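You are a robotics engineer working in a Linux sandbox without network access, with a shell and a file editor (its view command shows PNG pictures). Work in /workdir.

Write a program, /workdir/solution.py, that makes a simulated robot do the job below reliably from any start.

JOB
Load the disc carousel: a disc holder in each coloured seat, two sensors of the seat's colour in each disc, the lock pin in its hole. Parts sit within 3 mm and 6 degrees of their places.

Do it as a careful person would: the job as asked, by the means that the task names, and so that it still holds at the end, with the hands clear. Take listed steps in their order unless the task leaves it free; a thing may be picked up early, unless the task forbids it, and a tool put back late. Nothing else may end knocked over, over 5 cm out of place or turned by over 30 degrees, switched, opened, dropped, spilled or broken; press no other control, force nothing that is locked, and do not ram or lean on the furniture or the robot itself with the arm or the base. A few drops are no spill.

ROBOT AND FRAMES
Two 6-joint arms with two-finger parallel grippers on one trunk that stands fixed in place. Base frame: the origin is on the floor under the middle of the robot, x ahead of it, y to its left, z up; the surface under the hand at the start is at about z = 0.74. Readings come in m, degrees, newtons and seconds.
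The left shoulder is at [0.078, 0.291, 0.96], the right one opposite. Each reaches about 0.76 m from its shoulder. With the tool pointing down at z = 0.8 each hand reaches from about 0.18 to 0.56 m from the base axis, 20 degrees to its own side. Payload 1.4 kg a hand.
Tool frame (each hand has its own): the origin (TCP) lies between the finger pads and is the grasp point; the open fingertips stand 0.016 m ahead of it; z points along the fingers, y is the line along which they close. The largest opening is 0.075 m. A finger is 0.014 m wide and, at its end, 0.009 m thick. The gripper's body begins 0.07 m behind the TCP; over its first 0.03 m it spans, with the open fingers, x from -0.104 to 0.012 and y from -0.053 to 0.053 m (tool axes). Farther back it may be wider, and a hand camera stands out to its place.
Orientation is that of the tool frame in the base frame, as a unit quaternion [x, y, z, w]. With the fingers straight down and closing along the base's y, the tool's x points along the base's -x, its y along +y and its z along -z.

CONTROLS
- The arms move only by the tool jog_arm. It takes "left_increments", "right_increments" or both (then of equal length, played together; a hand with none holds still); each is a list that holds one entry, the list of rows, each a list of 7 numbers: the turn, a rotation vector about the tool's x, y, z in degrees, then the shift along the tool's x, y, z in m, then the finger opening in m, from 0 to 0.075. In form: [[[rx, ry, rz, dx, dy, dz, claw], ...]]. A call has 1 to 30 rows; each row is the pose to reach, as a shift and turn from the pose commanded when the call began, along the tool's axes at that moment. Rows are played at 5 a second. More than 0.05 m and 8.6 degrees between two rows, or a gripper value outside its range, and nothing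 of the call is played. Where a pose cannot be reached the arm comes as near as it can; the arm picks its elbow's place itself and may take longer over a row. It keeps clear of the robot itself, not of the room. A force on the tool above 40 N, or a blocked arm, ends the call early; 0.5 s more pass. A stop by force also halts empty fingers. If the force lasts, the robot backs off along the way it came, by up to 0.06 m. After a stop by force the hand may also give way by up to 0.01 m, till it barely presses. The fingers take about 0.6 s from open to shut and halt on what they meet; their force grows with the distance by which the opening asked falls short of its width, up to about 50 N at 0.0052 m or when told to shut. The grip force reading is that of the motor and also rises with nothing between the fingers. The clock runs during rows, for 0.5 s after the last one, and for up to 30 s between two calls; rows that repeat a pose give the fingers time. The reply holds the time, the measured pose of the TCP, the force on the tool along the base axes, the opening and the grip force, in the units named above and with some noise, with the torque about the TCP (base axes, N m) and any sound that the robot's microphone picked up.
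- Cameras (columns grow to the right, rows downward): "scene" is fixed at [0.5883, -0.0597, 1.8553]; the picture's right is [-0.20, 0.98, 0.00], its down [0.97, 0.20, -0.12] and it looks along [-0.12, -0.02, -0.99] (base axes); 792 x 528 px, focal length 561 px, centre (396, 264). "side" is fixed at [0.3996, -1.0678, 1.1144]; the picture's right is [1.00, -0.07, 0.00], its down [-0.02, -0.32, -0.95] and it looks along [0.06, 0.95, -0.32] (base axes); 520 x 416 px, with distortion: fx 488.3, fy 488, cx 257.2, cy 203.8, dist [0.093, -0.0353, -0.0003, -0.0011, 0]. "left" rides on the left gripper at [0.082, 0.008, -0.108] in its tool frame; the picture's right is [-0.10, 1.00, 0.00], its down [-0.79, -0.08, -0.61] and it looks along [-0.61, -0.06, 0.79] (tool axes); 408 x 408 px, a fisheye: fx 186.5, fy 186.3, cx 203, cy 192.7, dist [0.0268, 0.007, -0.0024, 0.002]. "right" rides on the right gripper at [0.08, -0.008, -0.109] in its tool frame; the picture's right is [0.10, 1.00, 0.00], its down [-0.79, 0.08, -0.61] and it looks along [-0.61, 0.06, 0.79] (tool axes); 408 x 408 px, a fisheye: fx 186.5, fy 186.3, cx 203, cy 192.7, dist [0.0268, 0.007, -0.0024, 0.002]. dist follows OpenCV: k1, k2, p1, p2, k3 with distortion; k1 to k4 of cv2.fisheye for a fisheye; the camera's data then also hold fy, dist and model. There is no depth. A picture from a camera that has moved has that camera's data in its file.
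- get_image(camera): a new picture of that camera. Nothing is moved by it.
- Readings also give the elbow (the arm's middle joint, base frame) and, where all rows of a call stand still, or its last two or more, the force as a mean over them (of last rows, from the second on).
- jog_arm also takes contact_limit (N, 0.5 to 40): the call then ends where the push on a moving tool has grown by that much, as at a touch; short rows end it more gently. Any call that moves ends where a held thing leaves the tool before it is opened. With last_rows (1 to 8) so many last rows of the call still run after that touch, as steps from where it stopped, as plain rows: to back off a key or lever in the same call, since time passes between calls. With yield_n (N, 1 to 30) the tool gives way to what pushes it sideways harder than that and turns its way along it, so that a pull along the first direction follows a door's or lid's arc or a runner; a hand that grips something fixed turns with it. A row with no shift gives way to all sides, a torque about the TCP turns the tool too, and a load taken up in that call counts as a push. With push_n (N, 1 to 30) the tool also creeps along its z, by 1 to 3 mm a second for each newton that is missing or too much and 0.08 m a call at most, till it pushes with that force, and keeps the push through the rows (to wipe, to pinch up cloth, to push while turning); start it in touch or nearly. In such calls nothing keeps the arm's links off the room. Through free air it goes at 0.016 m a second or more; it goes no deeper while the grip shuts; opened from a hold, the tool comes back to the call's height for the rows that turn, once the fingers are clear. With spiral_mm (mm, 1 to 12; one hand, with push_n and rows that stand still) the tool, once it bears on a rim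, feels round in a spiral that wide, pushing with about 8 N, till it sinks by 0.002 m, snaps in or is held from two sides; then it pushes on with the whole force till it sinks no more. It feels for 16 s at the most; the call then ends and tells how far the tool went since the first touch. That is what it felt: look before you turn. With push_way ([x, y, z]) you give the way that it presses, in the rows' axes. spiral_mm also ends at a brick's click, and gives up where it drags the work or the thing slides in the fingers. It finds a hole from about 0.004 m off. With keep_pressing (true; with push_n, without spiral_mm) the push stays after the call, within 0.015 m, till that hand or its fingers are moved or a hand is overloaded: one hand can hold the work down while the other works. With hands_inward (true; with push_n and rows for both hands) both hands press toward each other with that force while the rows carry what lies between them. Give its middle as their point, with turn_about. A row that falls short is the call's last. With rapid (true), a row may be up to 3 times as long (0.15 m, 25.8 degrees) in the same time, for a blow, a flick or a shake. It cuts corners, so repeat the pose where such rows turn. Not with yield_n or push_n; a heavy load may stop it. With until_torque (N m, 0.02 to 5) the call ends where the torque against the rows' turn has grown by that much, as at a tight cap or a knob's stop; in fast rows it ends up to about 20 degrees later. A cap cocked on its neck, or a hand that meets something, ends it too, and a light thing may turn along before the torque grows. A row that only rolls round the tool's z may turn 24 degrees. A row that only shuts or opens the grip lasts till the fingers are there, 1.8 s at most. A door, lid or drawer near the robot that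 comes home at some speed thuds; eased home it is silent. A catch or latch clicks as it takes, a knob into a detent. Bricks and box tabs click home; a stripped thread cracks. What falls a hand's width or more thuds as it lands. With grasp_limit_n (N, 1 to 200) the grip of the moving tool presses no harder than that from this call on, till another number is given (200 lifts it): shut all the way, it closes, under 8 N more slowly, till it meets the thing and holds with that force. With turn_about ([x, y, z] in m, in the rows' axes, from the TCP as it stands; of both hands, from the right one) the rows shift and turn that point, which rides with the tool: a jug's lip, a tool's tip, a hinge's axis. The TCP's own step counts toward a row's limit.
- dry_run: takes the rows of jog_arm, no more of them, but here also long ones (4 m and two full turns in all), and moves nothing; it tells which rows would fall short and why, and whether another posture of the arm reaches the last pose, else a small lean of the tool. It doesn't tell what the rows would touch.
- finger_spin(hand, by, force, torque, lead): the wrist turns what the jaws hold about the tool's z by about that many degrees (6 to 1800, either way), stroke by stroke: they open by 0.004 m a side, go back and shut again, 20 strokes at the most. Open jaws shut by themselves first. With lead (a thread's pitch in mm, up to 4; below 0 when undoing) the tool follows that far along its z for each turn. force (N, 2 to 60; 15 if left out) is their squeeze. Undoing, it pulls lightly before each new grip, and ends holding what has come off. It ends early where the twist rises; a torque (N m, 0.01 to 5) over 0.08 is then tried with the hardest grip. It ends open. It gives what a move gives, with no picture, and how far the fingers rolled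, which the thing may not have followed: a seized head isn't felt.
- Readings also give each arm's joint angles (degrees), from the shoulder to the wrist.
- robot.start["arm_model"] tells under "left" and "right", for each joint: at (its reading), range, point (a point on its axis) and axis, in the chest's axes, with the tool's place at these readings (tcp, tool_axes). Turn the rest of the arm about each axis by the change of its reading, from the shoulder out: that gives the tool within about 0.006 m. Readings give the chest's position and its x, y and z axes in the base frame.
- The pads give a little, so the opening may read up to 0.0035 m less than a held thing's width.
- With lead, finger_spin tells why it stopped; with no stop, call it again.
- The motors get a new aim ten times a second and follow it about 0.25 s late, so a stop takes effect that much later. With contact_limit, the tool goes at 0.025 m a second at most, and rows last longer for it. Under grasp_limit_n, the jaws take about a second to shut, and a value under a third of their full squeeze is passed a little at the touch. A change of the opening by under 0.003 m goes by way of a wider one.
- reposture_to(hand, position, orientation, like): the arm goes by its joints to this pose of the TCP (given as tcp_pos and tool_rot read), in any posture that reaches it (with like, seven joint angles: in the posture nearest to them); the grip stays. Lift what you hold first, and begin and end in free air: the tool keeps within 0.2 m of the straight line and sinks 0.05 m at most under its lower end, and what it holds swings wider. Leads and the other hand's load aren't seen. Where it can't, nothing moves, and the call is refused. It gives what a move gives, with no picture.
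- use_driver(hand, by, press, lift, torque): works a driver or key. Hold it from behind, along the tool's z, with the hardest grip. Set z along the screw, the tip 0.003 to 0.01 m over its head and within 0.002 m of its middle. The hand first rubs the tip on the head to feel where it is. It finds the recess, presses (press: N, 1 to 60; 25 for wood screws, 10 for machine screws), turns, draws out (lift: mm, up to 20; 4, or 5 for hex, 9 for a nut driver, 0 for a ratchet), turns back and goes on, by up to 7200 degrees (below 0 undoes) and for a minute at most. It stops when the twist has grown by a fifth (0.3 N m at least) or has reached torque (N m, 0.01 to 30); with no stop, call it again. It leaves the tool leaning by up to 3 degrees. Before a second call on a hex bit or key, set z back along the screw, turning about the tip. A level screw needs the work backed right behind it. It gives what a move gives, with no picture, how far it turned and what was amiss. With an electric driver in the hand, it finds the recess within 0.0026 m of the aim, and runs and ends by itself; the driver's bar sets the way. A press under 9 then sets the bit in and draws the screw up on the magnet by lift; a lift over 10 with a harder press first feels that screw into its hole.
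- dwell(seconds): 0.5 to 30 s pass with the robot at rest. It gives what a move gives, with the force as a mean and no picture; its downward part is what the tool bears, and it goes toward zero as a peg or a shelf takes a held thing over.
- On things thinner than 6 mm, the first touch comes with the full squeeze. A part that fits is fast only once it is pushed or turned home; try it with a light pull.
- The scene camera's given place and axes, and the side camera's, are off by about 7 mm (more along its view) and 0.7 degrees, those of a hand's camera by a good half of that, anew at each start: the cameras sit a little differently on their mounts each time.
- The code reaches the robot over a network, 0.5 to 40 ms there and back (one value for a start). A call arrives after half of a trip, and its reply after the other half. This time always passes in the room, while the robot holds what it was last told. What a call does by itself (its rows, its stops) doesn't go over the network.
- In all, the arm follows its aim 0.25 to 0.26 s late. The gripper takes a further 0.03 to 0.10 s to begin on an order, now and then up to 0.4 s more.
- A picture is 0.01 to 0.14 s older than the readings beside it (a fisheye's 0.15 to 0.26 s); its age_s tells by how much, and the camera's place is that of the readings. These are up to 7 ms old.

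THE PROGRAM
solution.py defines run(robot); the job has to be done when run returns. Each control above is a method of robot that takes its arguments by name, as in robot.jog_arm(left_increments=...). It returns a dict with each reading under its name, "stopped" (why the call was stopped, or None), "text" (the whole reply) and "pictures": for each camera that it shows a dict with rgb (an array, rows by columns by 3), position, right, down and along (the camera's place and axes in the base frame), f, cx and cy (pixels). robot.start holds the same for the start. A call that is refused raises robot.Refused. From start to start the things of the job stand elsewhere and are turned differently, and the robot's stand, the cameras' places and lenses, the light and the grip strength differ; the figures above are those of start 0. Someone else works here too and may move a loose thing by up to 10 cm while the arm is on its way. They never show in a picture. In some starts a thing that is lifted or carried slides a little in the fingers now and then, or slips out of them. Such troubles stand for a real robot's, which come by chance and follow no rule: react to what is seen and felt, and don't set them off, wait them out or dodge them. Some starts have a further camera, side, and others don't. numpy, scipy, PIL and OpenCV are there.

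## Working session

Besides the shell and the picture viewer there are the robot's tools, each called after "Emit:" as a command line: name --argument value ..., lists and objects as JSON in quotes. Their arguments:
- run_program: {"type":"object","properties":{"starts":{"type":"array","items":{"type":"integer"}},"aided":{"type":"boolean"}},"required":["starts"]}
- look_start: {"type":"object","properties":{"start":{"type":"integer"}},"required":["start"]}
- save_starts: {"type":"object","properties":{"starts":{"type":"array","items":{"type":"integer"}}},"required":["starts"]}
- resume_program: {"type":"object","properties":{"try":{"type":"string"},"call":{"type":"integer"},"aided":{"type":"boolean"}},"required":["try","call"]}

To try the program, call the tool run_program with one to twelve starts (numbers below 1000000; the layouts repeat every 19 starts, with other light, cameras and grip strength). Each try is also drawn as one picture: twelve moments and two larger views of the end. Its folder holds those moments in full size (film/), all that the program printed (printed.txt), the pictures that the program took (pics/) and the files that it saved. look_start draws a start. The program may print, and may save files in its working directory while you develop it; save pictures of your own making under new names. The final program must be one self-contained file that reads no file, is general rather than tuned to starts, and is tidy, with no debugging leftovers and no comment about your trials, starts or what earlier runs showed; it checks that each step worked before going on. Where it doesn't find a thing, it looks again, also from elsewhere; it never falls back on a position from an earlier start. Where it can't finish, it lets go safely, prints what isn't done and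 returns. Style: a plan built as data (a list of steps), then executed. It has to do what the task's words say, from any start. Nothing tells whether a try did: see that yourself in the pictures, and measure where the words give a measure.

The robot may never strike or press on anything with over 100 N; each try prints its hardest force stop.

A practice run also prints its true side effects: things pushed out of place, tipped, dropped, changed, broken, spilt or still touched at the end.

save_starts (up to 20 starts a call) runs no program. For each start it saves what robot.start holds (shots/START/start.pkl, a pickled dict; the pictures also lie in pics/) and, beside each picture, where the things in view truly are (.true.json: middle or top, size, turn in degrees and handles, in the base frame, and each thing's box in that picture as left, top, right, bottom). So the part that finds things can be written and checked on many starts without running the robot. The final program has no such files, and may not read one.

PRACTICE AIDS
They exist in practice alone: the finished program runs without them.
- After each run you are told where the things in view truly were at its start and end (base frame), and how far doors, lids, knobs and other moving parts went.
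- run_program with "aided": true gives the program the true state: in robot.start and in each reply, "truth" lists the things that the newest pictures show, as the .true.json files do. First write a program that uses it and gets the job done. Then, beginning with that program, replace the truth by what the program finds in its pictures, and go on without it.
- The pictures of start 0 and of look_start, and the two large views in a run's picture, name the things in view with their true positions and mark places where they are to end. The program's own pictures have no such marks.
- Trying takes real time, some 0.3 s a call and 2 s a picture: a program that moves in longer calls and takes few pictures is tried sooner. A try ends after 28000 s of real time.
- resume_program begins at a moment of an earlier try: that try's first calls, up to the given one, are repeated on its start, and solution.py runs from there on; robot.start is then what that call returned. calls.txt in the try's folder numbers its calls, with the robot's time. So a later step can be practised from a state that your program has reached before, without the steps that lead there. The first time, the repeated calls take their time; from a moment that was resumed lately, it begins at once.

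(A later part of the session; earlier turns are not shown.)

```bash
cd /workdir; cat src/p2_vision.py
```

```text
# ---------------------------------------------------------------- pictures

def camera_pose(picture):
    axes = np.c_[picture["right"], picture["down"], picture["along"]]
    return pose(Rotation.from_matrix(axes).as_matrix(), picture["position"])


class View:
    """A picture, its camera's pose, and which of its pixels are hidden."""

    def __init__(self, picture, frame):
        self.lens, self.frame, self.located = picture, frame, False
        self.rgb = picture["rgb"].astype(np.float32)
        self.border = np.zeros(self.rgb.shape[:2], np.uint8)
        if picture.get("model") == "fisheye":
            rows, columns = np.indices(self.border.shape)
            self.border[np.hypot(columns - picture["cx"], rows - picture["cy"]) > 1.16 * picture["f"]] = 1
        self.hidden = self.border.copy()

    def pixels(self, points):
        """Where points given in the camera's frame show."""
        lens, across, depth = self.lens, points[..., :2], points[..., 2:]
        focal = np.array([lens["f"], lens.get("fy", lens["f"])])
        centre = np.array([lens["cx"], lens["cy"]])
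        if lens.get("model") != "fisheye":
            return focal * across / np.maximum(depth, MM) + centre - 0.5
        radius = np.hypot(across[..., :1], across[..., 1:]) + 1e-12
        angle = np.minimum(np.arctan2(radius, depth), 1.6)
        return focal * across / radius * angle * np.polyval([*lens["dist"][::-1], 1], angle ** 2) + centre

    def project(self, points):
        return self.pixels((points - self.frame[:3, 3]) @ self.frame[:3, :3])

    def cover(self, solids):
        """A mask of the pixels of convex solids, each given by its corners."""
        mask = np.zeros_like(self.hidden)
        for corners in solids:
            outline = cv2.convexHull(np.rint(self.project(corners) * 16).astype(np.int32))
            cv2.fillConvexPoly(mask, outline, 1, shift=4)
        return mask

    def sample(self, pixels, hidden):
        """The colours at pixels, and whether they are in sight."""
        pixels = pixels.astype(np.float32)
        colours = cv2.remap(self.rgb, pixels, None, cv2.INTER_CUBIC)
        return colours, cv2.remap(hidden, pixels, None, cv2.INTER_NEAREST, borderValue=1) == 0

    def plan(self, low, high, height, step):
        """A level plane's grid points and their pixels; rows run along x."""
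        x, y = [np.arange(a, b, step) for a, b in zip(low, high)]
        grid = np.stack(np.broadcast_arrays(x[:, None], y[None, :], height), -1)
        return grid, self.project(grid)


def hand_solids(tool, opening):
    fingers = finger_points(FINGER, opening)
    pieces = [finger[k:k + 2].reshape(-1, 3) for finger in fingers for k in range(len(FINGER) - 1)]
    return [moved(tool, piece) for piece in pieces + [BODY]]


def ring_solids(colour):
    inner, outer = SEAT.points[::6], RING.points[::6]
    return [moved(SEATS[colour], np.array([(*rim[k - n], z) for rim in (inner, outer) for n in (0, 1)
                                           for z in (0, SEAT_DEPTH)])) for k in range(len(inner))]


# ---------------------------------------------------------------- edges

# An edge is a row: point, direction along it, direction outward, and the tint that fades outward.
BRIGHT = np.ones(3) / np.sqrt(3)


def tint_of(colour):
    paint = SORTS[colour].paint
    return -BRIGHT if paint is None else unit(paint - np.mean(paint))


def edge_rows(points, along, outward, tint):
    return np.stack(np.broadcast_arrays(points, along, outward, tint), 1)


def level_edges(points, heights, normals, tint):
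    outward = np.c_[normals, np.zeros(len(normals))]
    return edge_rows(np.c_[points, heights], np.cross(Z, outward), outward, tint)


def moved_edges(frame, edges):
    edges = edges.copy()
    edges[:, :3] = edges[:, :3] @ frame[:3, :3].T
    edges[:, 0] += frame[:3, 3]
    return edges


def solid_edges(section, low, high, eye, tint):
    """The outline of a prism as it is seen from a point."""
    facing = ((eye[:2] - section.points) * section.normals).sum(1) > 0
    foot, top = [level_edges(section.points, np.full(len(facing), z), section.normals, tint) for z in (low, high)]
    foot[:, 2], top[facing, 2] = -Z, Z
    edges = [foot[::3][facing[::3]], top[::3][facing[::3] != (eye[2] > high)]]
    heights = np.arange(low + 2 * MM, high - 1.5 * MM, 2.5 * MM)
    for index in np.flatnonzero(facing != np.roll(facing, 1)):
        points = np.c_[np.tile(section.points[index], (len(heights), 1)), heights]
        side = unit(np.cross(np.r_[eye[:2] - section.points[index], 0], Z))
        edges.append(edge_rows(points, Z, side * np.sign(side[:2] @ section.points[index]), tint))
    return np.concatenate(edges)


def pocket_edges(section, low, high, eye, tint):
    """The outline of what is seen of a pocket's floor; the tint is the floor's."""
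    near = ((eye[:2] - section.points) * section.normals).sum(1) > 0
    own, other = np.where(near, high, low), np.where(near, low, high)
    through = eye[:2] + (section.points - eye[:2]) * ((eye[2] - other) / (eye[2] - own))[:, None]
    seen = section.gap(through) < -np.where(near, 0.1, 0.05) * (high - low)
    return level_edges(section.points, own, section.normals, tint)[::3][seen[::3]]


def seat_edges(eye):
    """The edges of the five coloured rings and of the black ring round the lock's hole."""
    edges = []
    for colour, seat in SEATS.items():
        local = moved(inverse(seat), eye[None])[0]
        ring = solid_edges(RING, 5 * MM, 6.4 * MM, local, tint_of(colour))
        floor = pocket_edges(SEAT, 3.6 * MM, 5.5 * MM, local, -tint_of(colour))
        edges.append(moved_edges(seat, np.concatenate([ring, floor])))
    for section, tint in ((LOCK_RING, -BRIGHT), (LOCK_HOLE, BRIGHT)):
        heights = np.full(len(section.points), LOCK_DEPTH + 0.3 * MM)
        edges.append(moved_edges(LOCK, level_edges(section.points, heights, section.normals, tint)[::6]))
    return np.concatenate(edges)


def part_edges(colour, eye, seated=False):
    """The edges of a part in its own frame, for an eye given in that frame."""
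    kind = SORTS[colour].kind
    edges = solid_edges(kind.head, kind.head_low, kind.head_top, eye, tint_of(colour))
    if kind is not DISC_KIND:
        return edges
    x, y, z = edges[:, 0].T
    marked = (x > DISC.flat - MM) & (np.abs(y) < 12.5 * MM) & (z > kind.head_low)
    edges = [edges[~marked & ~(seated & (z < kind.head_top))]]
    mark = solid_edges(MARK, 0, 0, moved(inverse(MARK_PLACE), eye[None])[0], BRIGHT)
    edges.append(moved_edges(MARK_PLACE, mark[mark[:, 2, 0] < 0.5]))
    for slot in SLOTS.values():
        local = moved(inverse(slot), eye[None])[0]
        edges.append(moved_edges(slot, pocket_edges(SLOT, 0.3 * MM, SLOT_DEPTH - 0.8 * MM, local, BRIGHT))[::2])
    return np.concatenate(edges)


def finger_edges(opening):
    """The outline of the fingers as the hand's camera sees it, in the tool frame."""
    heights = np.arange(13, -42, -2.5) * MM
    near, far, thickness = [np.interp(-heights, -FINGER[:, 0], column) for column in FINGER[:, 1:].T]
    outer = np.c_[near, opening / 2 + thickness, heights]
    inner = np.c_[far, np.full(len(far), opening / 2), heights][heights > -28 * MM]
    tip = np.array([[near[0], opening / 2 + 1.2 * MM, FINGER[0, 0]]])
    edges = np.concatenate([edge_rows(outer, np.gradient(outer, axis=0), Y, -BRIGHT),
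                            edge_rows(inner, np.gradient(inner, axis=0), -Y, -BRIGHT),
                            edge_rows(tip, Y, Z, -BRIGHT)])
    mirrored = edges.copy()
    mirrored[:, :3, 1] *= -1
    return np.concatenate([edges, mirrored])


def trace(view, hidden, frame, edges, reach):
    """Look across each edge, up to reach pixels, for the fall of its tint.

    The frame is the edges' in the camera's. Gives the edges' points that were found,
    the pixels and normals at which they were, and how many edges were in sight.
    """
    points = moved(frame, edges[:, 0])
    start = view.pixels(points)
    along, outward = [view.pixels(points + 1e-5 * unit(edges[:, k]) @ frame[:3, :3].T) - start
                      for k in (1, 2)]
    normals = unit(along[:, ::-1] * (1, -1))
    normals *= np.sign((normals * outward).sum(1, keepdims=True))
    offsets = np.arange(-reach - 2, reach + 2.01, 0.25)
    colours, seen = view.sample(start[:, None] + offsets[:, None] * normals[:, None], hidden)
    tinted = (colours * edges[:, None, 3]).sum(-1)
    fall = -4 * ndimage.gaussian_filter1d(tinted, 2.5, axis=1, order=1)
    seen = ndimage.minimum_filter1d(seen.astype(np.uint8), 13, axis=1) > 0
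    peaks = (fall >= np.roll(fall, 1, 1)) & (fall >= np.roll(fall, -1, 1)) & (fall > 4) & seen
    merit = np.where(peaks & (np.abs(offsets) <= reach), fall / (1 + (offsets / reach) ** 2), 0)
    found = np.flatnonzero(merit.max(1) > 0)
    best = merit[found].argmax(1)
    before, at, after = [fall[found, best + k] for k in (-1, 0, 1)]
    offset = offsets[best] + 0.125 * (before - after) / (before - 2 * at + after - 1e-9)
    pixels = start[found] + offset[:, None] * normals[found]
    return edges[found, 0], pixels, normals[found], seen[:, len(offsets) // 2].sum()


Fit = namedtuple("Fit", "steps information matched seen share")


def fit_edges(sights, spread, reaches):
    """The six-vector, near zero by the given spread, that lays edges on their pictures.

    A sight is a view, its hidden pixels, a function from six-vectors to the edges' frames
    in the camera's frame, and a function from the eye's place in that frame to the edges.
    """
    spread = np.diag(spread) if np.ndim(spread) == 1 else spread
    state, probes = np.zeros(6), np.vstack([np.zeros(6), 1e-6 * np.eye(6)])
    for reach in reaches:
        traces = []
        for view, hidden, frames, edges in sights:
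            frame = frames(spread @ state)
            traces.append(trace(view, hidden, frame, edges(inverse(frame)[:3, 3]), reach))
        for _ in range(3):
            misses = np.hstack([((view.pixels(moved(frames(spread @ state + probes), points))
                                  - pixels) * normals).sum(-1)
                                for (view, _, frames, _), (points, pixels, normals, _) in zip(sights, traces)])
            miss, slopes = misses[0], (misses[1:] - misses[0]) / 1e-6
            tolerance = reach / 4
            weights = 1 / (tolerance ** 2 + miss ** 2) / 4
            information = (slopes * weights) @ slopes.T
            state = state - np.linalg.solve(spread.T @ information @ spread + np.eye(6),
                                            spread.T @ (slopes @ (weights * miss)) + state)
    matched, seen = (np.abs(miss) < 0.8).sum(), sum(traced[3] for traced in traces)
    return Fit(spread @ state, information, matched, seen, matched / max(seen, 1))


def fit_part(sights, colour, frame, spread, reaches, seated=False):
    """A part's frame fitted to its edges in some views, each given with its hidden pixels.

    The spread is along and about the part's own axes.
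    """
    sights = [(view, hidden, lambda steps, relative=inverse(view.frame) @ frame: relative @ nudge(steps),
               lambda eye: part_edges(colour, eye, seated)) for view, hidden, *_ in sights]
    fit = fit_edges(sights, np.array(spread), reaches)
    return frame @ nudge(fit.steps), fit


# ---------------------------------------------------------------- finding things

def peak_of(scores):
    return np.unravel_index(scores.argmax(), scores.shape)


def round_kernel(inner, outer, step):
    span = np.arange(-round(outer / step), round(outer / step) + 1) * step
    radius = np.hypot(span[:, None], span[None, :])
    kernel = ((radius >= inner) & (radius <= outer)).astype(np.float32)
    return kernel / kernel.sum()


def find_seats(view, centre, half, yaws):
    """The carousel's frame, roughly, from where the five coloured rings show."""
    step = 3 * MM
    grid, pixels = view.plan(np.subtract(centre, half), np.add(centre, half), RING_TOP, step)
    colours, seen = view.sample(pixels, view.hidden)
    rings = {}
    for colour in SEATS:
        tinted = (colours @ tint_of(colour) * seen).astype(np.float32)
        band, inside, outside = [cv2.filter2D(tinted, -1, round_kernel(a * MM, b * MM, step))
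                                 for a, b in ((29.5, 37.5), (0, 25), (40, 44))]
        rings[colour] = np.sqrt(np.maximum(band - (inside + outside) / 2, 0))
    best = (-1, None)
    for yaw in yaws:
        scores = sum(ndimage.shift(rings[colour], -(turn(Z, yaw) @ seat[:3, 3])[:2] / step, order=0)
                     for colour, seat in SEATS.items())
        if scores.max() > best[0]:
            best = (scores.max(), standing(*grid[peak_of(scores)][:2], 0, yaw))
    return best[1]


def table_colour(view, hidden):
    """The table's colour in a view."""
    _, pixels = view.plan((-0.17, -0.5), (0.2, 0.5), 0, 8 * MM)
    colours, seen = view.sample(pixels, hidden)
    colours = colours[seen & (colours.min(-1) > 50)]
    if len(colours) < 50:
        return np.array([140.0, 160.0, 175.0])
    warmth = colours[:, 0] / colours[:, 2]
    return np.median(colours[warmth <= np.percentile(warmth, 60)], 0)


def likeness(colours, table, colour):
    """How well pixels agree with a sort of part, or with the table: from 0 to 1."""
    relative = (np.maximum(colours, 0) + 4) / (table + 4)
    red, green, blue = np.moveaxis(relative, -1, 0)
    brightness = (red + green + blue) / 3
    chroma = ((2 * red - green - blue) / np.sqrt(6) + 1j * (green - blue) / np.sqrt(2)) / brightness
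    if colour in ("table", "black"):
        plain = np.clip(3 - np.abs(chroma) / 0.04, 0, 1) * np.clip((brightness - 0.4) / 0.15, 0, 1)
        dark = np.clip((0.9 - brightness) / 0.12, 0, 1) * np.clip(5 - np.abs(chroma) / 0.1, 0, 1)
        return plain if colour == "table" else dark * (1 - plain)
    sort = SORTS[colour]
    off_hue = np.abs(np.angle(chroma * np.exp(-1j * sort.hue * DEG))) / DEG
    leeway = 11 if abs(sort.hue) < 45 else 22
    return np.clip(np.abs(chroma) / sort.saturation * 4 - 1.3, 0, 1) * np.clip(2 - off_hue / leeway, 0, 1)


def within(view, pixels, corners):
    """How far pixels belong to a convex solid: from 0 to 1."""
    outline = cv2.convexHull(view.project(corners).astype(np.float32))[:, 0]
    normals = unit(np.roll(outline, -1, 0) - outline)[:, ::-1] * (1, -1)
    return np.clip(0.5 - (pixels @ normals.T - (outline * normals).sum(1)).max(1, initial=-np.inf), 0, 1)


def overlap(view, hidden, table, colour, frames):
    """How well a part at each of some frames explains the colours round its head: from 0 to 1."""
    kind, centre = SORTS[colour].kind, Part(colour, frames[0]).head
    half = kind.head.half.max() + 12 * MM
    _, pixels = view.plan(centre[:2] - half, centre[:2] + half, centre[2], half / 20)
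    colours, seen = view.sample(pixels, hidden)
    alike = likeness(colours, table, colour)[seen]
    scores = []
    for frame in frames:
        inside = within(view, pixels[seen], moved(frame, kind.head.prism(kind.head_low, kind.head_top)))
        if kind is SENSOR_KIND and (inverse(frame) @ view.frame)[2, 3] < kind.head_low:
            inside *= 1 - within(view, pixels[seen], moved(frame, kind.head.prism(0, kind.head_low)))
        scores.append(np.minimum(inside, alike).sum() / (np.maximum(inside, alike).sum() + 1e-6))
    return np.array(scores) * min(1.0, seen.mean() / 0.6)


def mark_yaw(view, hidden, frame):
    """The yaw at which a disc's white mark and slots show best."""
    yaws = np.arange(0, 360, 4) * DEG
    mark = box_points((23, -9, 20), (24, 9, 20), (2, 7, 1))
    beside = np.vstack([box_points((19, side * 16, 20), (21, side * 17, 20), (2, 2, 1)) for side in (-1, 1)]
                       + [box_points((-23.5, -9, 20), (-25, 9, 20), (2, 5, 1)),
                          box_points((0, -20, 20), (0, 20, 20), (1, 9, 1))])
    frames = pose(turn(Z, yaws), frame[:3, 3])
    levels = []
    for points in (mark, beside):
        colours, seen = view.sample(view.project(moved(frames, points)), hidden)
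        levels.append((colours.min(-1) * seen).sum(1) / np.maximum(seen.sum(1), 4))
    return yaws[np.argmax(levels[0] - levels[1])]


def examine(view, hidden, table, colour, frame):
    """The part that stands about at a frame, fitted to its outline."""
    kind = SORTS[colour].kind
    ray = view.frame[:3, 3] - frame[:3, 3]
    grain, steep = np.linalg.norm(ray) / view.lens["f"], max(unit(ray)[2], 0.05)
    reach, error = np.clip(4 * MM / grain, 2, 6), (grain + (1 - steep) * (1 if view.located else 4) * MM) / steep
    if kind is DISC_KIND:
        frame = standing(*frame[:3, 3], mark_yaw(view, hidden, frame))
        frame, _ = fit_part([(view, hidden)], colour, frame, (4 * MM, 4 * MM, 0, 0, 0, 0), (reach, 2))
        frame = standing(*frame[:3, 3], mark_yaw(view, hidden, frame))
    elif kind is SENSOR_KIND:
        frames = [standing(*frame[:3, 3], yaw) for yaw in np.arange(0, 180, 12) * DEG]
        frame = frames[overlap(view, hidden, table, colour, frames).argmax()]
    spread = (3 * MM, 3 * MM, 0, 0, 0, 0 if kind is PIN_KIND else 10 * DEG)
    frame, fit = fit_part([(view, hidden)], colour, frame, spread, (reach, 2.5, 2, 1.5))
    return Part(colour, frame, error, overlap(view, hidden, table, colour, [frame])[0] * np.sqrt(fit.share), view)


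def bare(view, hidden, table, points):
    """The share of some points at which a view shows the bare table."""
    colours, seen = view.sample(view.project(points)[None], hidden)
    return (likeness(colours, table, "table") * seen).mean()


def vanished(view, hidden, table, part):
    kind = part.kind
    return bare(view, hidden, table, moved(part.frame, kind.head.prism(kind.head_low, kind.head_top) * (0.6, 0.6, 1))) > 0.7


def find_parts(view, hidden, table, colour, low, high):
    """The parts of a colour that stand on the table within a rectangle, with how well each matches."""
    kind, step, rim, parts = SORTS[colour].kind, 2 * MM, 50 * MM, []
    grid, pixels = view.plan(np.subtract(low, rim), np.add(high, rim), head_of(kind)[2], step)
    colours, seen = view.sample(pixels, hidden)
    size, alike = kind.head.half.max(), likeness(colours, table, colour) * seen
    inside, around = round_kernel(0, size, step), round_kernel(size + 6 * MM, size + 16 * MM, step)
    scores = cv2.GaussianBlur(cv2.filter2D(alike, -1, inside) - cv2.filter2D(alike, -1, around), (0, 0), 1.5)
    scores *= cv2.filter2D(likeness(colours, table, "table") * seen, -1, around) > 0.2
    scores *= ((grid[..., :2] > low) & (grid[..., :2] < high)).all(-1)
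    while len(parts) < SORTS[colour].count + 2 and scores.max() > 0.25:
        centre = grid[peak_of(scores)]
        scores[np.linalg.norm(grid - centre, axis=-1) < 1.6 * size] = 0
        parts.append(examine(view, hidden, table, colour, standing(*centre[:2])))
    return parts


def find_blobs(sights, colour, low, high, count=3):
    """Places at any height at which several views agree on a part's colour.

    A sight is a view, its hidden pixels and the table's colour in it.
    """
    step, size = 3 * MM, SORTS[colour].kind.head.half.mean()
    kernels = round_kernel(0, size, step), round_kernel(size + 9 * MM, size + 18 * MM, step)
    heights, grids, scores = np.arange(3, 93, 3) * MM, [], []
    for height in heights:
        score = 0
        for view, hidden, table in sights:
            grid, pixels = view.plan(low, high, height, step)
            colours, seen = view.sample(pixels, hidden)
            alike = likeness(colours, table, colour) * seen
            inside, around = [cv2.filter2D(alike, -1, kernel) for kernel in kernels]
            score = score + np.maximum(inside - around, 0) / len(sights)
        grids.append(grid)
        scores.append(cv2.GaussianBlur(score, (0, 0), 1))
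    grids, scores, blobs = np.array(grids), ndimage.gaussian_filter1d(scores, 1, axis=0, mode="nearest"), []
    while len(blobs) < count and scores.max() > 0.3:
        blobs.append(grids[peak_of(scores)])
        scores[np.linalg.norm((grids - blobs[-1])[..., :2], axis=-1) < 2.5 * size] = 0
    return blobs


def examine_stray(sights, colour, head, obstacles):
    """The part whose head is about at a place, standing or lying on whatever is there."""
    def fitted(frame, reaches):
        tilt = 6 * DEG if kind is DISC_KIND else 0
        spread = np.kron(np.eye(2), frame[:3, :3].T) @ np.diag([5 * MM] * 3 + [tilt, tilt, 10 * DEG])
        return fit_part(sights, colour, frame, spread, reaches)[0]

    def merit(part):
        body = moved(part.frame, kind.head.prism(3 * MM, kind.height / 3) * (0.3, 0.3, 1))
        gap = min(part.solid[:, 2].min(), least_gaps(part.solid[None], obstacles)[0])
        return part.match - np.mean([bare(*sight, body) for sight in sights]) / 2 - min(abs(gap) / (40 * MM), 0.3)

    kind, parts = SORTS[colour].kind, []
    for upright in (True,) if kind is DISC_KIND else (True, False):
        rotations = turn(Z, np.arange(0, 360, 10) * DEG) @ resting(kind, upright)[:3, :3]
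        frames = pose(rotations, head - rotations @ head_of(kind))
        if kind is DISC_KIND:
            frame = fitted(frames[0], (6, 4, 3))
            frames = [standing(*frame[:3, 3], mark_yaw(view, hidden, frame)) for view, hidden, _ in sights]
        else:
            scores = sum(overlap(*sight, colour, frames) for sight in sights)
            frames = frames[[scores.argmax(), scores.argmax() - 18]]
        for frame in frames:
            frame = fitted(frame, (4, 3, 2, 1.5))
            matches = sorted(overlap(*sight, colour, [frame])[0] for sight in sights)
            parts.append(Part(colour, frame, MM, np.mean(matches[-2:])))
    part = max(parts, key=merit)
    if part.solid[:, 2].min() < 4 * MM and abs(part.frame[2, 2] - part.upright) < 0.003:
        part.frame = levelled(part.frame, resting(kind, part.upright))
    return part


def find_backdrop(view):
    """Where the free table ends behind the carousel, at the instruction card: x for each y."""
    hidden = view.hidden | view.cover([PLATE.prism(0, RING_TOP)])
    grid, pixels = view.plan((0.14, -0.7), (0.5, 0.7), 0, 2 * MM)
    colours, seen = view.sample(pixels, hidden)
    other = seen & (likeness(colours, table_colour(view, hidden), "table") < 0.5)
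    other = ndimage.binary_opening(ndimage.binary_closing(other, np.ones((3, 3))), np.ones((10, 45)))
    other[-1] = True
    ends = grid[other.argmax(0), 0, 0]
    middle = np.abs(grid[0, :, 1]) < 0.35
    return grid[0, middle, 1], ndimage.minimum_filter1d(ends, 11)[middle]


def find_floor(view):
    """Where the floor shows beyond the table's near edge, as tiles at the table's height."""
    hidden = view.hidden | view.cover([PLATE.prism(0, RING_TOP)])
    grid, pixels = view.plan((-0.4, -0.45), (-0.1, 0.45), 0, 2 * MM)
    colours, seen = view.sample(pixels, hidden)
    table = likeness(colours, table_colour(view, hidden), "table") * seen
    edge = grid[(table.sum(1) > 0.4 * seen.sum(1)).argmax(), 0, 0]
    return [box_points((-200, y, 0), (2, y + 40, 0), (2, 2, 1)) + edge * X for y in range(-720, 720, 40)]


def locate_carousel(picture):
    """The scene camera's view in the carousel's frame, and that frame in the base frame."""
    table = standing(0, 0, TABLE_HEIGHT)
    view = View(picture, inverse(table) @ camera_pose(picture))
    rough = find_seats(view, (0.42, 0.0), (0.36, 0.5), np.arange(-180, 180, 3) * DEG)
    relative = inverse(view.frame) @ rough
    sight = (view, view.hidden, lambda steps: relative @ nudge(steps), seat_edges)
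    fit = fit_edges([sight], np.array([6 * MM, 6 * MM, 0, 0, 0, 3 * DEG]), (4, 3, 2, 2))
    view.frame = inverse(relative @ nudge(fit.steps))
    return (view, table @ rough @ nudge(fit.steps)) if fit.matched > 120 else None
```

```bash
cd /workdir; cat src/p3_arm.py; cat dev/wrap.py dev/lib.py
```

```text
# ---------------------------------------------------------------- arms

# With its elbow nearly straight an arm doesn't follow its commands.
LEAST_BEND = 22 * DEG


class Chain:
    """One arm's six joints in the base frame, as its motors read them."""

    JOINTS = [0, 1, 3, 4, 5, 6]
    UPRIGHT = np.array([0, 0, 90, 90, 90, 0]) * DEG

    def __init__(self, start, side):
        model = start["arm_model"][side]
        chest = pose(np.array(start["chest axes"]).T, start["chest position"])
        self.limits = np.radians(model["range"])[self.JOINTS]
        self.first = self.zero = np.radians(model["at"])[self.JOINTS]
        self.points = moved(chest, np.array(model["point"])[self.JOINTS])
        self.axes = unit(np.array(model["axis"])[self.JOINTS]) @ chest[:3, :3].T
        self.tool = chest @ pose(Rotation.from_matrix(np.array(model["tool_axes"]).T).as_matrix(), model["tcp"])
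        self.tool, self.points, self.axes = self.links(self.UPRIGHT)
        self.zero = self.UPRIGHT
        self.signs = np.sign(self.axes[range(6), [2, 1, 1, 1, 0, 2]])

    def links(self, joints):
        """The tool's frame, and each joint's point and axis."""
        frame, points, axes = pose(position=0 * joints[..., :3]), [], []
        for k, (point, axis) in enumerate(zip(self.points, self.axes)):
            points.append(frame[..., :3, :3] @ point + frame[..., :3, 3])
            axes.append(frame[..., :3, :3] @ axis)
            rotation = turn(axis, joints[..., k] - self.zero[k])
            frame = frame @ pose(rotation, point - rotation @ point)
        return frame @ self.tool, np.stack(points, -2), np.stack(axes, -2)

    def forward(self, joints):
        return self.links(joints)[0]

    def solve(self, tool):
        """The joints for tool frames."""
        def planar(vector):
            return vector[..., 0] - 1j * vector[..., 2]

        points = self.points
        rotation = tool[..., :3, :3] @ self.tool[:3, :3].T
        wrist_at_zero = np.r_[points[5, :2], points[4, 2]]
        wrist = tool[..., :3, 3] - rotation @ (self.tool[:3, 3] - wrist_at_zero) - points[0]
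        swing = np.arctan2(wrist[..., 1], wrist[..., 0])
        rest = turn(Z, -swing) @ rotation
        pitch = np.arctan2(rest[..., 0, 2], rest[..., 2, 2])
        lean = -np.arcsin(np.clip(rest[..., 1, 2], -1, 1))
        roll = np.arctan2(rest[..., 1, 0], rest[..., 1, 1])
        span = (np.hypot(wrist[..., 0], wrist[..., 1]) - 1j * wrist[..., 2] - planar(points[1] - points[0])
                - planar(wrist_at_zero - points[3]) * np.exp(1j * pitch))
        upper, fore = planar(points[2] - points[1]), planar(points[3] - points[2])
        bend = np.arccos(np.clip((abs(span) ** 2 - abs(upper) ** 2 - abs(fore) ** 2) / (2 * abs(upper * fore)), -1, 1))
        elbow = bend - np.angle(fore / upper)
        shoulder = np.angle(span / (upper + fore * np.exp(1j * elbow)))
        return self.UPRIGHT + self.signs * np.stack([swing, shoulder, elbow, pitch - shoulder - elbow, lean, roll], -1)

    def weight(self, joints):
        """The torque of the arm's own weight on each joint, roughly."""
        tool, points, axes = self.links(joints)
        centres = [(points[..., k, :] + points[..., k + 1, :]) / 2 for k in (1, 2, 3)]
        centres += [points[..., 5, :], tool[..., :3, :3] @ (-0.044, 0, -0.09) + tool[..., :3, 3]]
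        torques = np.zeros(joints.shape)
        for link, (centre, mass) in enumerate(zip(centres, (1.2, 1.0, 0.45, 0.4, 0.6)), 1):
            levers = np.cross(centre[..., None, :] - points, -9.81 * mass * Z)
            torques += (axes * levers).sum(-1) * (np.arange(6) <= link)
        return torques


class Calibration:
    """Where an arm's camera truly is for given readings, learnt from views of the seats."""

    # Six numbers each: base, joint offsets, sag per N m, play by weight, play by motion, camera.
    MEAN = np.array([[0, 0, 0, 0, 0, 0], [0, 0, 0, 0, 0, 0], [0, 0.05, 0.07, 0.4, 0.65, 0],
                     [0, 0, 0, 0.15, 0.05, 0], [0.14, 0.07, 0.03, 0.03, 0.08, 0.04], [0, 0, 0, 0, 0, 0]]) * DEG
    SPREAD = np.array([[25 * MM, 25 * MM, 8 * MM, 0.3 * DEG, 0.3 * DEG, 2.5 * DEG],
                       np.array([0, 2, 2, 2, 2, 2]) * DEG, np.array([0, 0.05, 0.08, 0.25, 0.4, 0]) * DEG,
                       np.array([0, 0, 0, 0.15, 0.1, 0]) * DEG, np.full(6, 0.05 * DEG),
                       [5 * MM, 5 * MM, 5 * MM, 0.8 * DEG, 0.8 * DEG, 0.8 * DEG]])
    SCATTER = np.array([0.35 * MM] * 3 + [0.07 * DEG] * 3)

    def __init__(self, chain, mount, carousel):
        self.chain, self.mount, self.carousel = chain, mount, carousel
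        self.state, self.covariance, self.views = np.zeros(36), np.eye(36), []

    def terms(self, state):
        return np.moveaxis(self.MEAN + self.SPREAD * state.reshape(state.shape[:-1] + (6, 6)), -2, 0)

    @property
    def play(self):
        return np.maximum(self.terms(self.state)[4], 0.01 * DEG)

    def ends(self, terms):
        """The base frame in the carousel's, and the camera's frame in the tool's."""
        shoulder = pose(position=self.chain.points[0])
        return inverse(self.carousel) @ shoulder @ nudge(terms[0]) @ inverse(shoulder), self.mount @ nudge(terms[5])

    def droop(self, joints, terms):
        weight = self.chain.weight(joints)
        return terms[1] + terms[2] * weight + terms[3] * np.tanh(weight / 0.1)

    def camera(self, joints, slack, state=None):
        terms = self.terms(self.state if state is None else state)
        base, eye = self.ends(terms)
        return base @ self.chain.forward(joints + self.droop(joints, terms) - terms[4] * slack) @ eye

    def joints(self, cameras):
        """The readings for camera frames, and how far they stay from a limit or a straight elbow."""
        terms = self.terms(self.state)
        base, eye = self.ends(terms)
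        true = self.chain.solve(inverse(base) @ cameras @ inverse(eye))
        joints = true - self.droop(true - terms[1], terms)
        room = np.minimum(joints - self.chain.limits[:, 0], self.chain.limits[:, 1] - joints).min(-1)
        return joints, np.minimum(room, (np.minimum(true[..., 2], joints[..., 2]) - LEAST_BEND) / 2)

    def misses(self, joints, slack, cameras):
        """How far the model is from camera frames, and the slopes of that."""
        states = self.state + np.vstack([np.zeros(36), 1e-4 * np.eye(36)])
        misses = steps_of(inverse(cameras) @ self.camera(joints, slack, states[:, None]))
        return misses[0], np.moveaxis(misses[1:] - misses[0], 0, -1) / 1e-4

    def spread(self, joints, slack):
        """The square root of the camera frame's covariance."""
        slopes = self.misses(joints[None], slack[None], self.camera(joints, slack)[None])[1][0]
        return np.linalg.cholesky(slopes @ self.covariance @ slopes.T + np.diag((1.5 * self.SCATTER) ** 2))

    def learn(self, joints, slack, camera, information):
        noise = np.linalg.inv(information + np.eye(6)) + np.diag(self.SCATTER ** 2)
        self.views.append((joints, slack, camera, np.linalg.inv(np.linalg.cholesky(noise))))
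        joints, slack, cameras, whiten = map(np.array, zip(*self.views))
        for _ in range(3):
            misses, slopes = self.misses(joints, slack, cameras)
            misses, slopes = (whiten @ misses[..., None])[..., 0], whiten @ slopes
            trust = np.ones(len(misses))
            if len(misses) > 6:
                trust = (1 + (misses ** 2).sum(1) / 25) ** -0.5
            misses, slopes = (misses * trust[:, None]).ravel(), (slopes * trust[:, None, None]).reshape(-1, 36)
            self.covariance = np.linalg.inv(slopes.T @ slopes + np.eye(36))
            self.state = self.state - self.covariance @ (slopes.T @ misses + self.state)


# The height at which a hand crosses the table, and its greatest distance from the shoulder then.
CRUISE, SWING = 0.18, 0.5


class Arm:
    """One arm with its gripper and camera. Its tool frames are true ones, in the carousel's frame."""

    # A moving joint trails its command by FRICTION, give or take JUMP. On turning back,
    # that changes by STICK for each degree.
    FRICTION = np.array([0.25, 0.8, 0.22, 0.36, 0.5, 0.44]) * DEG
    JUMP = np.array([0.03, 0.17, 0.15, 0.17, 0.22, 0.12]) * DEG
    STICK = np.array([1.2, 8.0, 3.0, 4.0, 5.0, 5.0])
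    # A joint at rest starts to move at about this lead, and a small step errs by STEP_ERROR.
    BREAKAWAY = np.array([0.39, 1.1, 0.52, 0.52, 0.6, 0.5]) * DEG
    STEP_ERROR = np.array([0.06, 0.14, 0.16, 0.12, 0.09, 0.09]) * DEG
    SUBSETS = np.indices((2,) * 6).reshape(6, -1).T

    def __init__(self, robot, side):
        self.robot, self.side = robot, side
        self.outward = 1 if side == "left" else -1
        self.chain = Chain(robot.start, side)
        self.joints = self.command = self.chain.first
        self.slack, self.breakaway = np.zeros(6), np.array([self.BREAKAWAY] * 2)
        self.opening, self.width = WIDEST, robot.start[side + "_width"]
        self.mount = inverse(self.chain.forward(self.joints)) @ camera_pose(robot.start["pictures"][side])
        self.model = Calibration(self.chain, self.mount, standing(0, 0, TABLE_HEIGHT))
        self.trim, self.parked, self.held = np.eye(4), False, None

    @property
    def tool(self):
        return self.trim @ self.model.camera(self.joints, self.slack) @ inverse(self.mount)

    @property
    def shoulder(self):
        return moved(inverse(self.model.carousel), self.chain.points[:1])[0]

    def reach(self, tools):
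        """The joints for tool frames, and their margins."""
        return self.model.joints(inverse(self.trim) @ tools @ self.mount)

    def solids(self):
        """The whole arm, generously, as convex solids."""
        tool, points, _ = self.chain.links(self.joints)
        cube = box_points((-65,) * 3, (65,) * 3, (2, 2, 2))
        links = [np.vstack([points[a] + cube, points[b] + cube]) for a, b in ((0, 2), (2, 3), (3, 5))]
        hand = moved(tool, box_points((-130, -80, -150), (130, 80, 40), (2, 2, 2)))
        return [moved(inverse(self.model.carousel), solid) for solid in links + [hand]]

    def note(self, joints):
        self.slack = np.clip(self.slack + (joints - self.joints) / self.model.play, -1, 1)
        self.joints = joints

    def read(self, reply):
        """Take the joints from a reply: its angles, refined by its finer reading of the tool."""
        joints = np.radians(reply[self.side + "_joint angles"])[Chain.JOINTS]
        told = pose(Rotation.from_quat(reply[self.side + "_tool_rot"]).as_matrix(), reply[self.side + "_tcp_pos"])
        misses = steps_of(inverse(told) @ self.chain.forward(joints + np.vstack([np.zeros(6), 1e-6 * np.eye(6)])))
        misses = misses / np.array([0.06 * MM] * 3 + [0.05 * DEG] * 3)
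        slopes = (misses[1:] - misses[0]) / 1e-6
        self.note(joints - np.linalg.solve(slopes @ slopes.T + np.eye(6) / (0.04 * DEG) ** 2, slopes @ misses[0]))
        self.width = reply[self.side + "_width"]

    def send(self, commands):
        """Play joint commands, a row each, with more rows between those that lie far apart."""
        rows, commands = [], np.clip(commands, *(self.chain.limits + (DEG / 2, -DEG / 2)).T)
        commands[:, 2] = np.maximum(commands[:, 2], LEAST_BEND - 2 * DEG)
        for start, end in zip([self.command, *commands], commands):
            for count in range(1, 200):
                frames = self.chain.forward(np.linspace(start, end, count + 1))
                steps = steps_of(inverse(frames[:-1]) @ frames[1:])
                if max(np.linalg.norm(steps[:, :3], axis=1).max() / 0.04,
                       np.linalg.norm(steps[:, 3:], axis=1).max() / (8.2 * DEG),
                       np.abs(end - start)[:3].max() / count / (6 * DEG)) < 1:
                    break
            rows.extend(np.linspace(start, end, count + 1)[1:])
        for first in range(0, len(rows), 30):
            batch = np.array(rows[first:first + 30])
            steps = steps_of(inverse(self.chain.forward(self.command)) @ self.chain.forward(batch))
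            table = np.c_[steps[:, 3:] / DEG, steps[:, :3], np.full(len(batch), self.opening)]
            reply = self.robot.jog_arm(**{self.side + "_increments": [table.tolist()]})
            self.command = batch[-1]
            self.read(reply)
            if reply["stopped"] or any(name.startswith(self.side + " hand out of reach") for name in reply):
                astray, self.command = np.abs(self.command - self.joints).max() > 3 * DEG, self.joints
                self.rest()
                if reply["stopped"] or astray:
                    raise Trouble(f"the {self.side} arm was stopped: {reply['stopped'] or 'out of reach'}")
        return reply

    def rest(self):
        """Make the arm's aim the place where it is; rows only ever tell it changes of its aim."""
        tool = self.chain.forward(self.joints)
        try:
            reply = self.robot.reposture_to(hand=self.side, position=tool[:3, 3].tolist(),
                                            orientation=Rotation.from_matrix(tool[:3, :3]).as_quat().tolist(),
                                            like=np.insert(self.joints / DEG, 2, 0).tolist())
        except self.robot.Refused:
            return
        self.command = self.joints
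        self.read(reply)
        if reply["stopped"]:
            self.command = self.joints

    def follow(self, path):
        """Move along joint waypoints, leading each joint by its play and its friction."""
        play, most = self.model.play, self.FRICTION + 2 * self.JUMP
        joints, slack, lag, commands = self.joints, self.slack, np.clip(self.command - self.joints, -most, most), []
        for goal in path:
            travel = goal - (joints - play * slack)
            moving = np.abs(travel) > self.JUMP / 2
            slack = np.where(moving, np.sign(travel), slack)
            step = np.where(moving, goal + play * slack - joints, 0)
            limit = np.maximum(self.FRICTION, np.sign(step) * lag - np.abs(step) / 2)
            lag = np.where(moving, np.clip(lag + self.STICK * step, -limit, limit), lag)
            joints = joints + step
            commands.append(joints + lag)
        return self.send(commands + commands[-1:])

    def line(self, goal, step=10 * MM):
        """Move the tool straight to a frame, by about one step a row."""
        start = self.tool
        change = steps_of(inverse(start) @ goal)
        count = max(1, round(np.linalg.norm(change[:3]) / step))
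        path, margins = self.reach(start @ nudge(np.arange(1, count + 1)[:, None] / count * change))
        if margins.min() < -DEG:
            raise Trouble(f"the {self.side} arm can't reach")
        return self.follow(path)

    def within_reach(self, tool, pull=0.0, margin=2 * DEG):
        """The frame itself or, tilted or drawn towards the shoulder, the nearest that can be reached."""
        outward = unit((tool[:3, 3] - self.shoulder) * (1, 1, 0))
        tilts, pulls = [grid.ravel() for grid in np.meshgrid(np.arange(-24, 31) * DEG, np.linspace(0, pull, 21))]
< truncated lines 276-323 >
...urn (end - self.joints) * way

    def slopes(self, goal, point):
        """How far a point of the tool and its axes are from a goal, and how each joint changes that."""
        probes = self.joints - self.model.play * self.slack + np.vstack([np.zeros(6), 1e-5 * np.eye(6)])
        tools = self.trim @ self.model.camera(probes, 0) @ inverse(self.mount)
        misses = np.c_[moved(tools, point[None])[:, 0] - moved(goal, point[None]),
                       steps_of(tools @ inverse(goal))[:, 3:]]
        return misses[0], (misses[1:] - misses[0]) / 1e-5

    def dip(self, drop, point=PAD):
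        """Lower a point of the tool by the shoulder alone: its arc is exact, as the other joints stick."""
        self.inch(np.eye(6)[1] * -drop / self.slopes(self.tool, point)[1][1, 2], rows=2)

    def settle(self, goal, leeway, point=PAD, over=0.0, rounds=8):
        """Bring a point of the tool to its goal, within a leeway aside, in height and in angle.

        With over, it stays that high over the goal, at the place from which a dip leads there.
        Every joint that moves adds its own error, so as few are moved as will do.
        """
        leeway = np.repeat(leeway, (2, 1, 3))
        for _ in range(rounds):
            miss, slopes = self.slopes(goal, point)
            if over:
                arc = slopes[1] / slopes[1, 2] - np.eye(6)[2]
                miss, slopes = miss - miss[2] * arc - over * np.eye(6)[2], slopes - slopes[:, 2:3] * arc
            miss, slopes = miss / leeway, slopes / leeway
            if max(np.linalg.norm(miss[:2]), abs(miss[2]), np.linalg.norm(miss[3:])) < 1:
                return True
            steps = -miss @ np.linalg.pinv(self.SUBSETS[1:, :, None] * slopes)
            steps /= np.maximum(np.abs(steps).max(1, keepdims=True) / (1.5 * DEG), 1)
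            errors = (self.STEP_ERROR ** 2 * self.SUBSETS[1:] + (steps / 6) ** 2) @ (slopes ** 2).sum(1)
            step = (steps * self.SUBSETS[1:])[(((miss + steps @ slopes) ** 2).sum(1) + errors).argmin()]
            shortfalls = self.inch(step)
            learnt = self.breakaway + np.array([step < 0, step > 0]) * shortfalls / 4
            self.breakaway = np.clip(learnt, 0.4 * self.BREAKAWAY, 2 * self.BREAKAWAY)
        return False

    def press(self, drop, shake=0.0):
        """Press straight down; shaking to and fro lets a part slip off a ledge."""
        sways = turn(Z, np.arange(9) * 160 * DEG) @ (shake * X) if shake else np.zeros((0, 3))
        offsets = np.vstack([-drop / 2 * Z, np.repeat(sways, 2, 0) - drop * Z, -drop * Z])
        self.follow(self.reach(pose(position=offsets) @ self.tool)[0])

    def grip(self, opening):
        self.opening = float(np.clip(opening, 0, WIDEST))
        return self.send([self.command])

    def look(self, fitted):
        """Take a picture, and fit the camera's frame to the seats that show in it."""
        self.send([self.joints] * 2)
        picture = self.robot.get_image(camera=self.side)["pictures"][self.side]
        view = View(picture, self.model.camera(self.joints, self.slack))
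        spread = self.model.spread(self.joints, self.slack)
        tool = view.frame @ inverse(self.mount)
        view.hidden = view.border | cv2.dilate(view.cover(hand_solids(tool, self.width)), np.ones((3, 3)))
        hidden = view.hidden | view.cover([part.solid for part in fitted])
        if self.held:
            hidden |= view.cover([moved(tool, self.held.solid)])
        guess, reaches = view.frame, (4, 3, 2, 1.5)
        if len(self.model.views) < 4:
            view.frame = guess = inverse(find_seats(view, (0, 0), (0.2, 0.2), [0.0])) @ guess
            reaches = (10, 8, 6) + reaches
        sight = (view, hidden, lambda steps: inverse(guess @ nudge(steps)), seat_edges)
        fit = fit_edges([sight], spread, reaches)
        view.located = fit.matched > 25 and fit.share > 0.55
        if view.located:
            view.frame = guess @ nudge(fit.steps)
            self.model.learn(self.joints, self.slack, view.frame, fit.information)
        else:
            view.frame = self.model.camera(self.joints, self.slack)
        self.trim = view.frame @ inverse(self.model.camera(self.joints, self.slack))
        view.width, view.fit = self.width, fit
        return view

    def find_fingers(self, views):
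        """Fit the camera's place on the hand to the fingers' outline."""
        sights = [(view, view.border, lambda steps: inverse(self.model.mount @ nudge(steps)),
                   lambda eye, view=view: finger_edges(view.width)) for view in views]
        fit = fit_edges(sights, np.array([5 * MM] * 3 + [0.3 * DEG] * 3), (14, 10, 7, 5, 3, 2, 1.5))
        if fit.share < 0.5:
            raise Trouble(f"the {self.side} camera doesn't show the fingers")
        self.mount = self.model.mount @ nudge(fit.steps)
        return fit




# ---- dev wrap
import pickle, time, traceback, sys
np.set_printoptions(precision=4,suppress=True,linewidth=200)
LOG=[];NOTES=[];TXT=[];JOB=[]
def say(*a): TXT.append(f"{len(LOG)-1:4d} "+' '.join(str(x) for x in a))
def mm(v): return '['+' '.join(f'{x*1000:.1f}' for x in v)+']'
def six(e): return mm(e[:3])+'['+' '.join(f'{x/DEG:.1f}' for x in e[3:])+']'
class Logged:
    def __init__(s,robot): s.r=robot;s.start=robot.start;s.Refused=robot.Refused
    def __getattr__(s,name):
        def call(**kw):
            t=time.time();r=getattr(s.r,name)(**kw);LOG.append((name,kw,r,time.time()-t))
            odd={k:v for k,v in r.items() if v and not k.startswith(('left_','right_','chest','left joints','right joints')) and k not in('text','time_s','truth','pictures')}
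            if odd: say('TEXT',odd)
            return r
        return call
def hook(cls,name):
    def deco(f):
        old=getattr(cls,name)
        setattr(cls,name,lambda s,*a,**k:f(old,s,*a,**k))
    return deco
@hook(Arm,'send')
def _(old,s,commands,**kw):
    q0,c0=s.joints,s.command
    try: return old(s,commands,**kw)
    finally: NOTES.append(('send',len(LOG),s.side,dict(q0=q0,c0=c0,cmds=np.array(commands),q=s.joints,slack=s.slack,tool=s.tool,opening=s.opening,width=s.width)))
@hook(Arm,'look')
def _(old,s,*a,**kw):
    before=s.trim@s.model.camera(s.joints,s.slack);t0=s.tool
    v=old(s,*a,**kw);v.index=len(LOG)
    NOTES.append(('look',len(LOG),s.side,dict(frame=v.frame,located=v.located,fit=tuple(v.fit),q=s.joints,slack=s.slack,width=s.width,mount=s.mount,state=s.model.state,before=before,hidden=np.packbits(v.hidden))))
    say('  look',s.side[0],v.located,v.fit.matched,round(v.fit.share,2),'tip moved',mm(moved(s.tool,PAD[None])[0]-moved(t0,PAD[None])[0]),'q',(s.joints/DEG).round(0).astype(int).tolist())
    return v
@hook(Arm,'settle')
def _(old,s,goal,leeway,point=PAD,over=0.0,**kw):
    def m():
        a,b=s.slopes(goal,point);return a-a[2]*(b[1]/b[1,2]-np.eye(6)[2]) if over else a
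    n=len(LOG);m0=m();r=old(s,goal,leeway,point,over,**kw)
    NOTES.append(('settle',len(LOG),s.side,dict(goal=goal,over=over,n=len(LOG)-n,ok=r,miss=m(),point=point)))
    say('  settle',r,len(LOG)-n,mm(m0[:3]),'->',six(m()));return r
@hook(Arm,'inch')
def _(old,s,steps,**kw):
    q=s.joints;r=old(s,steps,**kw);NOTES.append(('inch',len(LOG),s.side,dict(q0=q,q=s.joints,steps=steps,short=r,breakaway=s.breakaway,dip=bool(kw))));return r
@hook(Arm,'dip')
def _(old,s,drop,point=PAD):
    t=s.tool;old(s,drop,point);say('  dip',mm([drop]),'moved',mm(s.miss(t,point)),'F',LOG[-1][2][s.side+'_contact_force'])
@hook(Search,'missed')
def _(old,s,aim):
    old(s,aim);say('  MISSED',mm(aim),'next',mm(s.aim()))
@hook(Job,'sight')
def _(old,s,arm,holder=None):
    try: return old(s,arm,holder)
    finally: NOTES.append(('sight',len(LOG),arm.side,dict(colour=arm.held.colour,held=arm.held.frame,tool=arm.tool,holder=holder.frame if holder else None)))
@hook(Arm,'press')
def _(old,s,drop,shake=0.0):
    t=s.tool;p=s.held.frame[:3,3];old(s,drop,shake);say('  press',mm([drop,shake]),'moved',mm(s.miss(t,p)),'F',LOG[-1][2][s.side+'_contact_force'])
@hook(Arm,'line')
def _(old,s,goal,*a,**kw):
    r=old(s,goal,*a,**kw);say('  line z',mm(goal[2:3,3]),'miss',mm(s.miss(goal)),'F',r[s.side+'_contact_force']);return r
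@hook(Arm,'grip')
def _(old,s,*a,**kw):
    r=old(s,*a,**kw);say('  grip',mm([s.opening,s.width]),r[s.side+'_gripper_force']);return r
@hook(Job,'refit')
def _(old,s,view,part,*a,**kw):
    f0=part.frame;r=old(s,view,part,*a,**kw)
    NOTES.append(('refit',getattr(view,'index',0),part.colour,dict(before=f0,frame=part.frame,fit=tuple(r))))
    say('    refit',part.colour,f'{r.matched}/{r.seen}',six(steps_of(inverse(f0)@part.frame)),'at',mm(part.frame[:3,3]),round(yaw_of(part.frame)/DEG,1));return r
def pd(p): return f"{p.colour[:3]}{'' if p.upright else '_'}{mm(p.head)}{round(yaw_of(p.frame@inverse(resting(p.kind,p.upright)))/DEG)}/{p.match:.2f}"
@hook(Job,'take')
def _(old,s,leg):
    part,grasp=leg.part,leg.grasp;NOTES.append(('take',len(LOG),leg.arm.side,dict(colour=part.colour,frame=part.frame,grasp=grasp.frame,width=grasp.width,skew=leg.skew.turn,last=leg.last,carousel=leg.arm.model.carousel,parts=[(p.colour,p.frame) for p in s.loose],fitted={k:(p.colour,p.frame) for k,p in s.fitted.items()})))
    say(' TAKE',leg.arm.side,pd(part),'' if grasp.square else 'ROUGH','tilt',round(np.arcsin(-(part.frame@grasp.frame)[2,0])/DEG),'w',mm([grasp.width]),'pad',mm(moved(grasp.frame,PAD[None])[0]),'skew',(steps_of(leg.skew.turn)[4:]/DEG).round(),'cost',round(leg.cost,1),'last',leg.last);old(s,leg)
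    say('  held off',six(steps_of(grasp.frame@leg.arm.held.frame)))
@hook(Job,'insert')
def _(old,s,arm,goal,depth,holder):
    NOTES.append(('put',len(LOG),arm.side,dict(goal=holder.frame@goal if holder else goal,depth=depth,held=arm.held.frame)));say(' PUT',mm((holder.frame@goal if holder else goal)[:3,3]));return old(s,arm,goal,depth,holder)
@hook(Job,'set_down')
def _(old,s,leg,place):
    NOTES.append(('put',len(LOG),leg.arm.side,dict(goal=place,depth=0,held=leg.arm.held.frame)));say(' DOWN',pd(Part(leg.part.colour,place)),'tilt',round(np.arcsin(-(place@leg.grasp.frame)[2,0])/DEG));return old(s,leg,place)
@hook(Job,'sits')
def _(old,s,view,p,place):
    ok=old(s,view,p,place);NOTES.append(('sits',len(LOG),'',dict(frame=p.frame,place=place,ok=ok,colour=p.colour)))
    say('  sits' if ok else '  NOT SITS',p.colour,'off',six(steps_of(inverse(place)@nearest_twin(p.kind,p.frame,place))));return ok
@hook(Job,'attempt')
def _(old,s,action,*a):
    def act(*a):
        try: action(*a)
        except (Trouble,s.robot.Refused) as t: say('TROUBLE',t);raise
    return old(s,act,*a)
@hook(Job,'hunt')
def _(old,s,place,colours,step=None):
    n=len(s.loose);i=len(LOG);old(s,place,colours,step);say(' HUNT',mm(place),colours,'found',[pd(p) for p in s.loose[n:]])
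    NOTES.append(('hunt',len(LOG),'',dict(first=i,place=place,colours=colours,parts=[(p.colour,p.frame) for p in s.loose[:n]],fitted={k:(p.colour,p.frame) for k,p in s.fitted.items()},found=[(p.colour,p.frame) for p in s.loose[n:]])))
@hook(Job,'recognise')
def _(old,s,views,step):
    ok=old(s,views,step);say(' RECOGNISE',step.name,ok,six(LASTFIT[0].steps),LASTFIT[0].matched,LASTFIT[0].seen);return ok
LASTFIT=[];_fp=fit_part
def fit_part(*a):
    r=_fp(*a);LASTFIT[:]=[r[1]];return r
_rise=rise
def rise(view,disc):
    r=_rise(view,disc);say('  rise',mm([r]));return r
@hook(Job,'fit')
def _(old,s,step):
    if step.name in s.fitted: return
    JOB[:]=[s];say('STEP',step.name,'loose',[(p.colour[:3],round(float(p.match),2)) for p in s.loose] if step is STEPS[0] else len(s.loose));old(s,step)
    if step.name not in s.fitted: say('GAVE UP',[pd(p) for p in s.loose])
def finish():
    pics={}
    for i,l in enumerate(LOG):
        for c,p in l[2].get('pictures',{}).items() if i else ():
            p['rgb']=cv2.imencode('.png',p['rgb'])[1]
            if c!='scene': pics[i]=p.pop('rgb')
    keys=list(pics)
    for k in range(0,len(keys),100): pickle.dump({i:pics[i] for i in keys[k:k+100]},open(f'pics{k//100}.pkl','wb'))
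    pickle.dump((LOG,NOTES),open('log.pkl','wb'));open('log.txt','w').write('\n'.join(TXT)+'\n')
_run=run
def run(robot):
    LOG.append(('start',{},robot.start,0));t=time.time()
    try: _run(Logged(robot))
    except Exception: print(traceback.format_exc(limit=-4))
    finally:
        finish()
        print('real',round(time.time()-t),'in calls',round(sum(l[3] for l in LOG)),'calls',len(LOG))
import glob,pickle,json,time,sys
for f in sorted(glob.glob('/workdir/src/p[0-9]*.py')): exec(compile(open(f).read(),f,'exec'))
np.set_printoptions(precision=4,suppress=True,linewidth=200)
def sv(n,im): cv2.imwrite('/workdir/tmp/'+n,np.ascontiguousarray(im[...,::-1]) if im.ndim==3 else im)
def truth(s):
    names={}
    for c in ('scene','side','left','right'):
        for t in json.load(open(f'/workdir/shots/{s}/pics/000_{c}.true.json'))['things']: names[(t['name'],tuple(t['centre']))]=t
    return [tpart(t) for t in names.values()]
def tpart(t):
    n=t['name'];col='black' if 'disc' in n else 'orange' if 'pin' in n else n.split('-')[0]
    F=standing(*t['centre'][:2],t['centre'][2]-t['size'][2]/2,t['yaw']*DEG)
    return Part(col,F)
def big(view,s=3): return cv2.resize(view.lens['rgb'],None,fx=s,fy=s,interpolation=cv2.INTER_CUBIC)
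def dots(im,uv,s=3,col=(255,0,255)):
    for u in (uv+.5)*s-.5:
        if np.abs(u).max()<5000: cv2.circle(im,(int(round(u[0]*16)),int(round(u[1]*16))),12,col,-1,cv2.LINE_AA,4)
    return im
def drawpart(im,view,p,s=3,col=(255,0,255),seated=False):
    e=part_edges(p.colour,(inverse(p.frame)@view.frame)[:3,3],seated)
    return dots(im,view.project(moved(p.frame,e[:,0])),s,col)
def loadrun(run):
    if not run.startswith('runs'): run=glob.glob('/workdir/runs/'+run.replace('_','_start'))[0]
    LOG,NOTES=pickle.load(open(run+'/log.pkl','rb'))
    V={}
    for f in glob.glob(run+'/pics*.pkl'):
        for i,b in pickle.load(open(f,'rb')).items(): LOG[i][2]['pictures'][LOG[i][1]['camera']]['rgb']=b
    for k,i,sd,d in NOTES:
        if k=='look':
            pic=dict(LOG[i-1][2]['pictures'][sd]);pic['rgb']=cv2.imdecode(pic['rgb'],1)
            v=View(pic,d['frame']);v.hidden=np.unpackbits(d['hidden']).reshape(v.hidden.shape);v.note=d;v.side=sd;v.refits=[];v.truth=LOG[i-1][2].get('truth');V[i-1]=v
        if k=='refit' and i-1 in V: V[i-1].refits.append((sd,d))
    return LOG,NOTES,V
def crop(v,s=4,half=60,rings=True,centre=None):
    im=big(v,s);raw=im.copy()
    if rings: dots(im,v.project(seat_edges(v.frame[:3,3])[:,0]),s,(0,255,255))
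    for col,d in v.refits: drawpart(im,v,Part(col,d['frame']),s)
    for c in cv2.findContours(cv2.resize(v.hidden,None,fx=s,fy=s,interpolation=cv2.INTER_NEAREST),cv2.RETR_LIST,cv2.CHAIN_APPROX_NONE)[0]: cv2.polylines(im,[c],True,(0,255,0),1)
    c=v.pixels(moved(inverse(v.note['mount']),np.array([[0,0,0.025]])))[0] if centre is None else np.array(centre)
    x,y=(np.clip(c,half,408-half)*s).astype(int)
    return [a[y-half*s:y+half*s,x-half*s:x+half*s] for a in (raw,im)]
```

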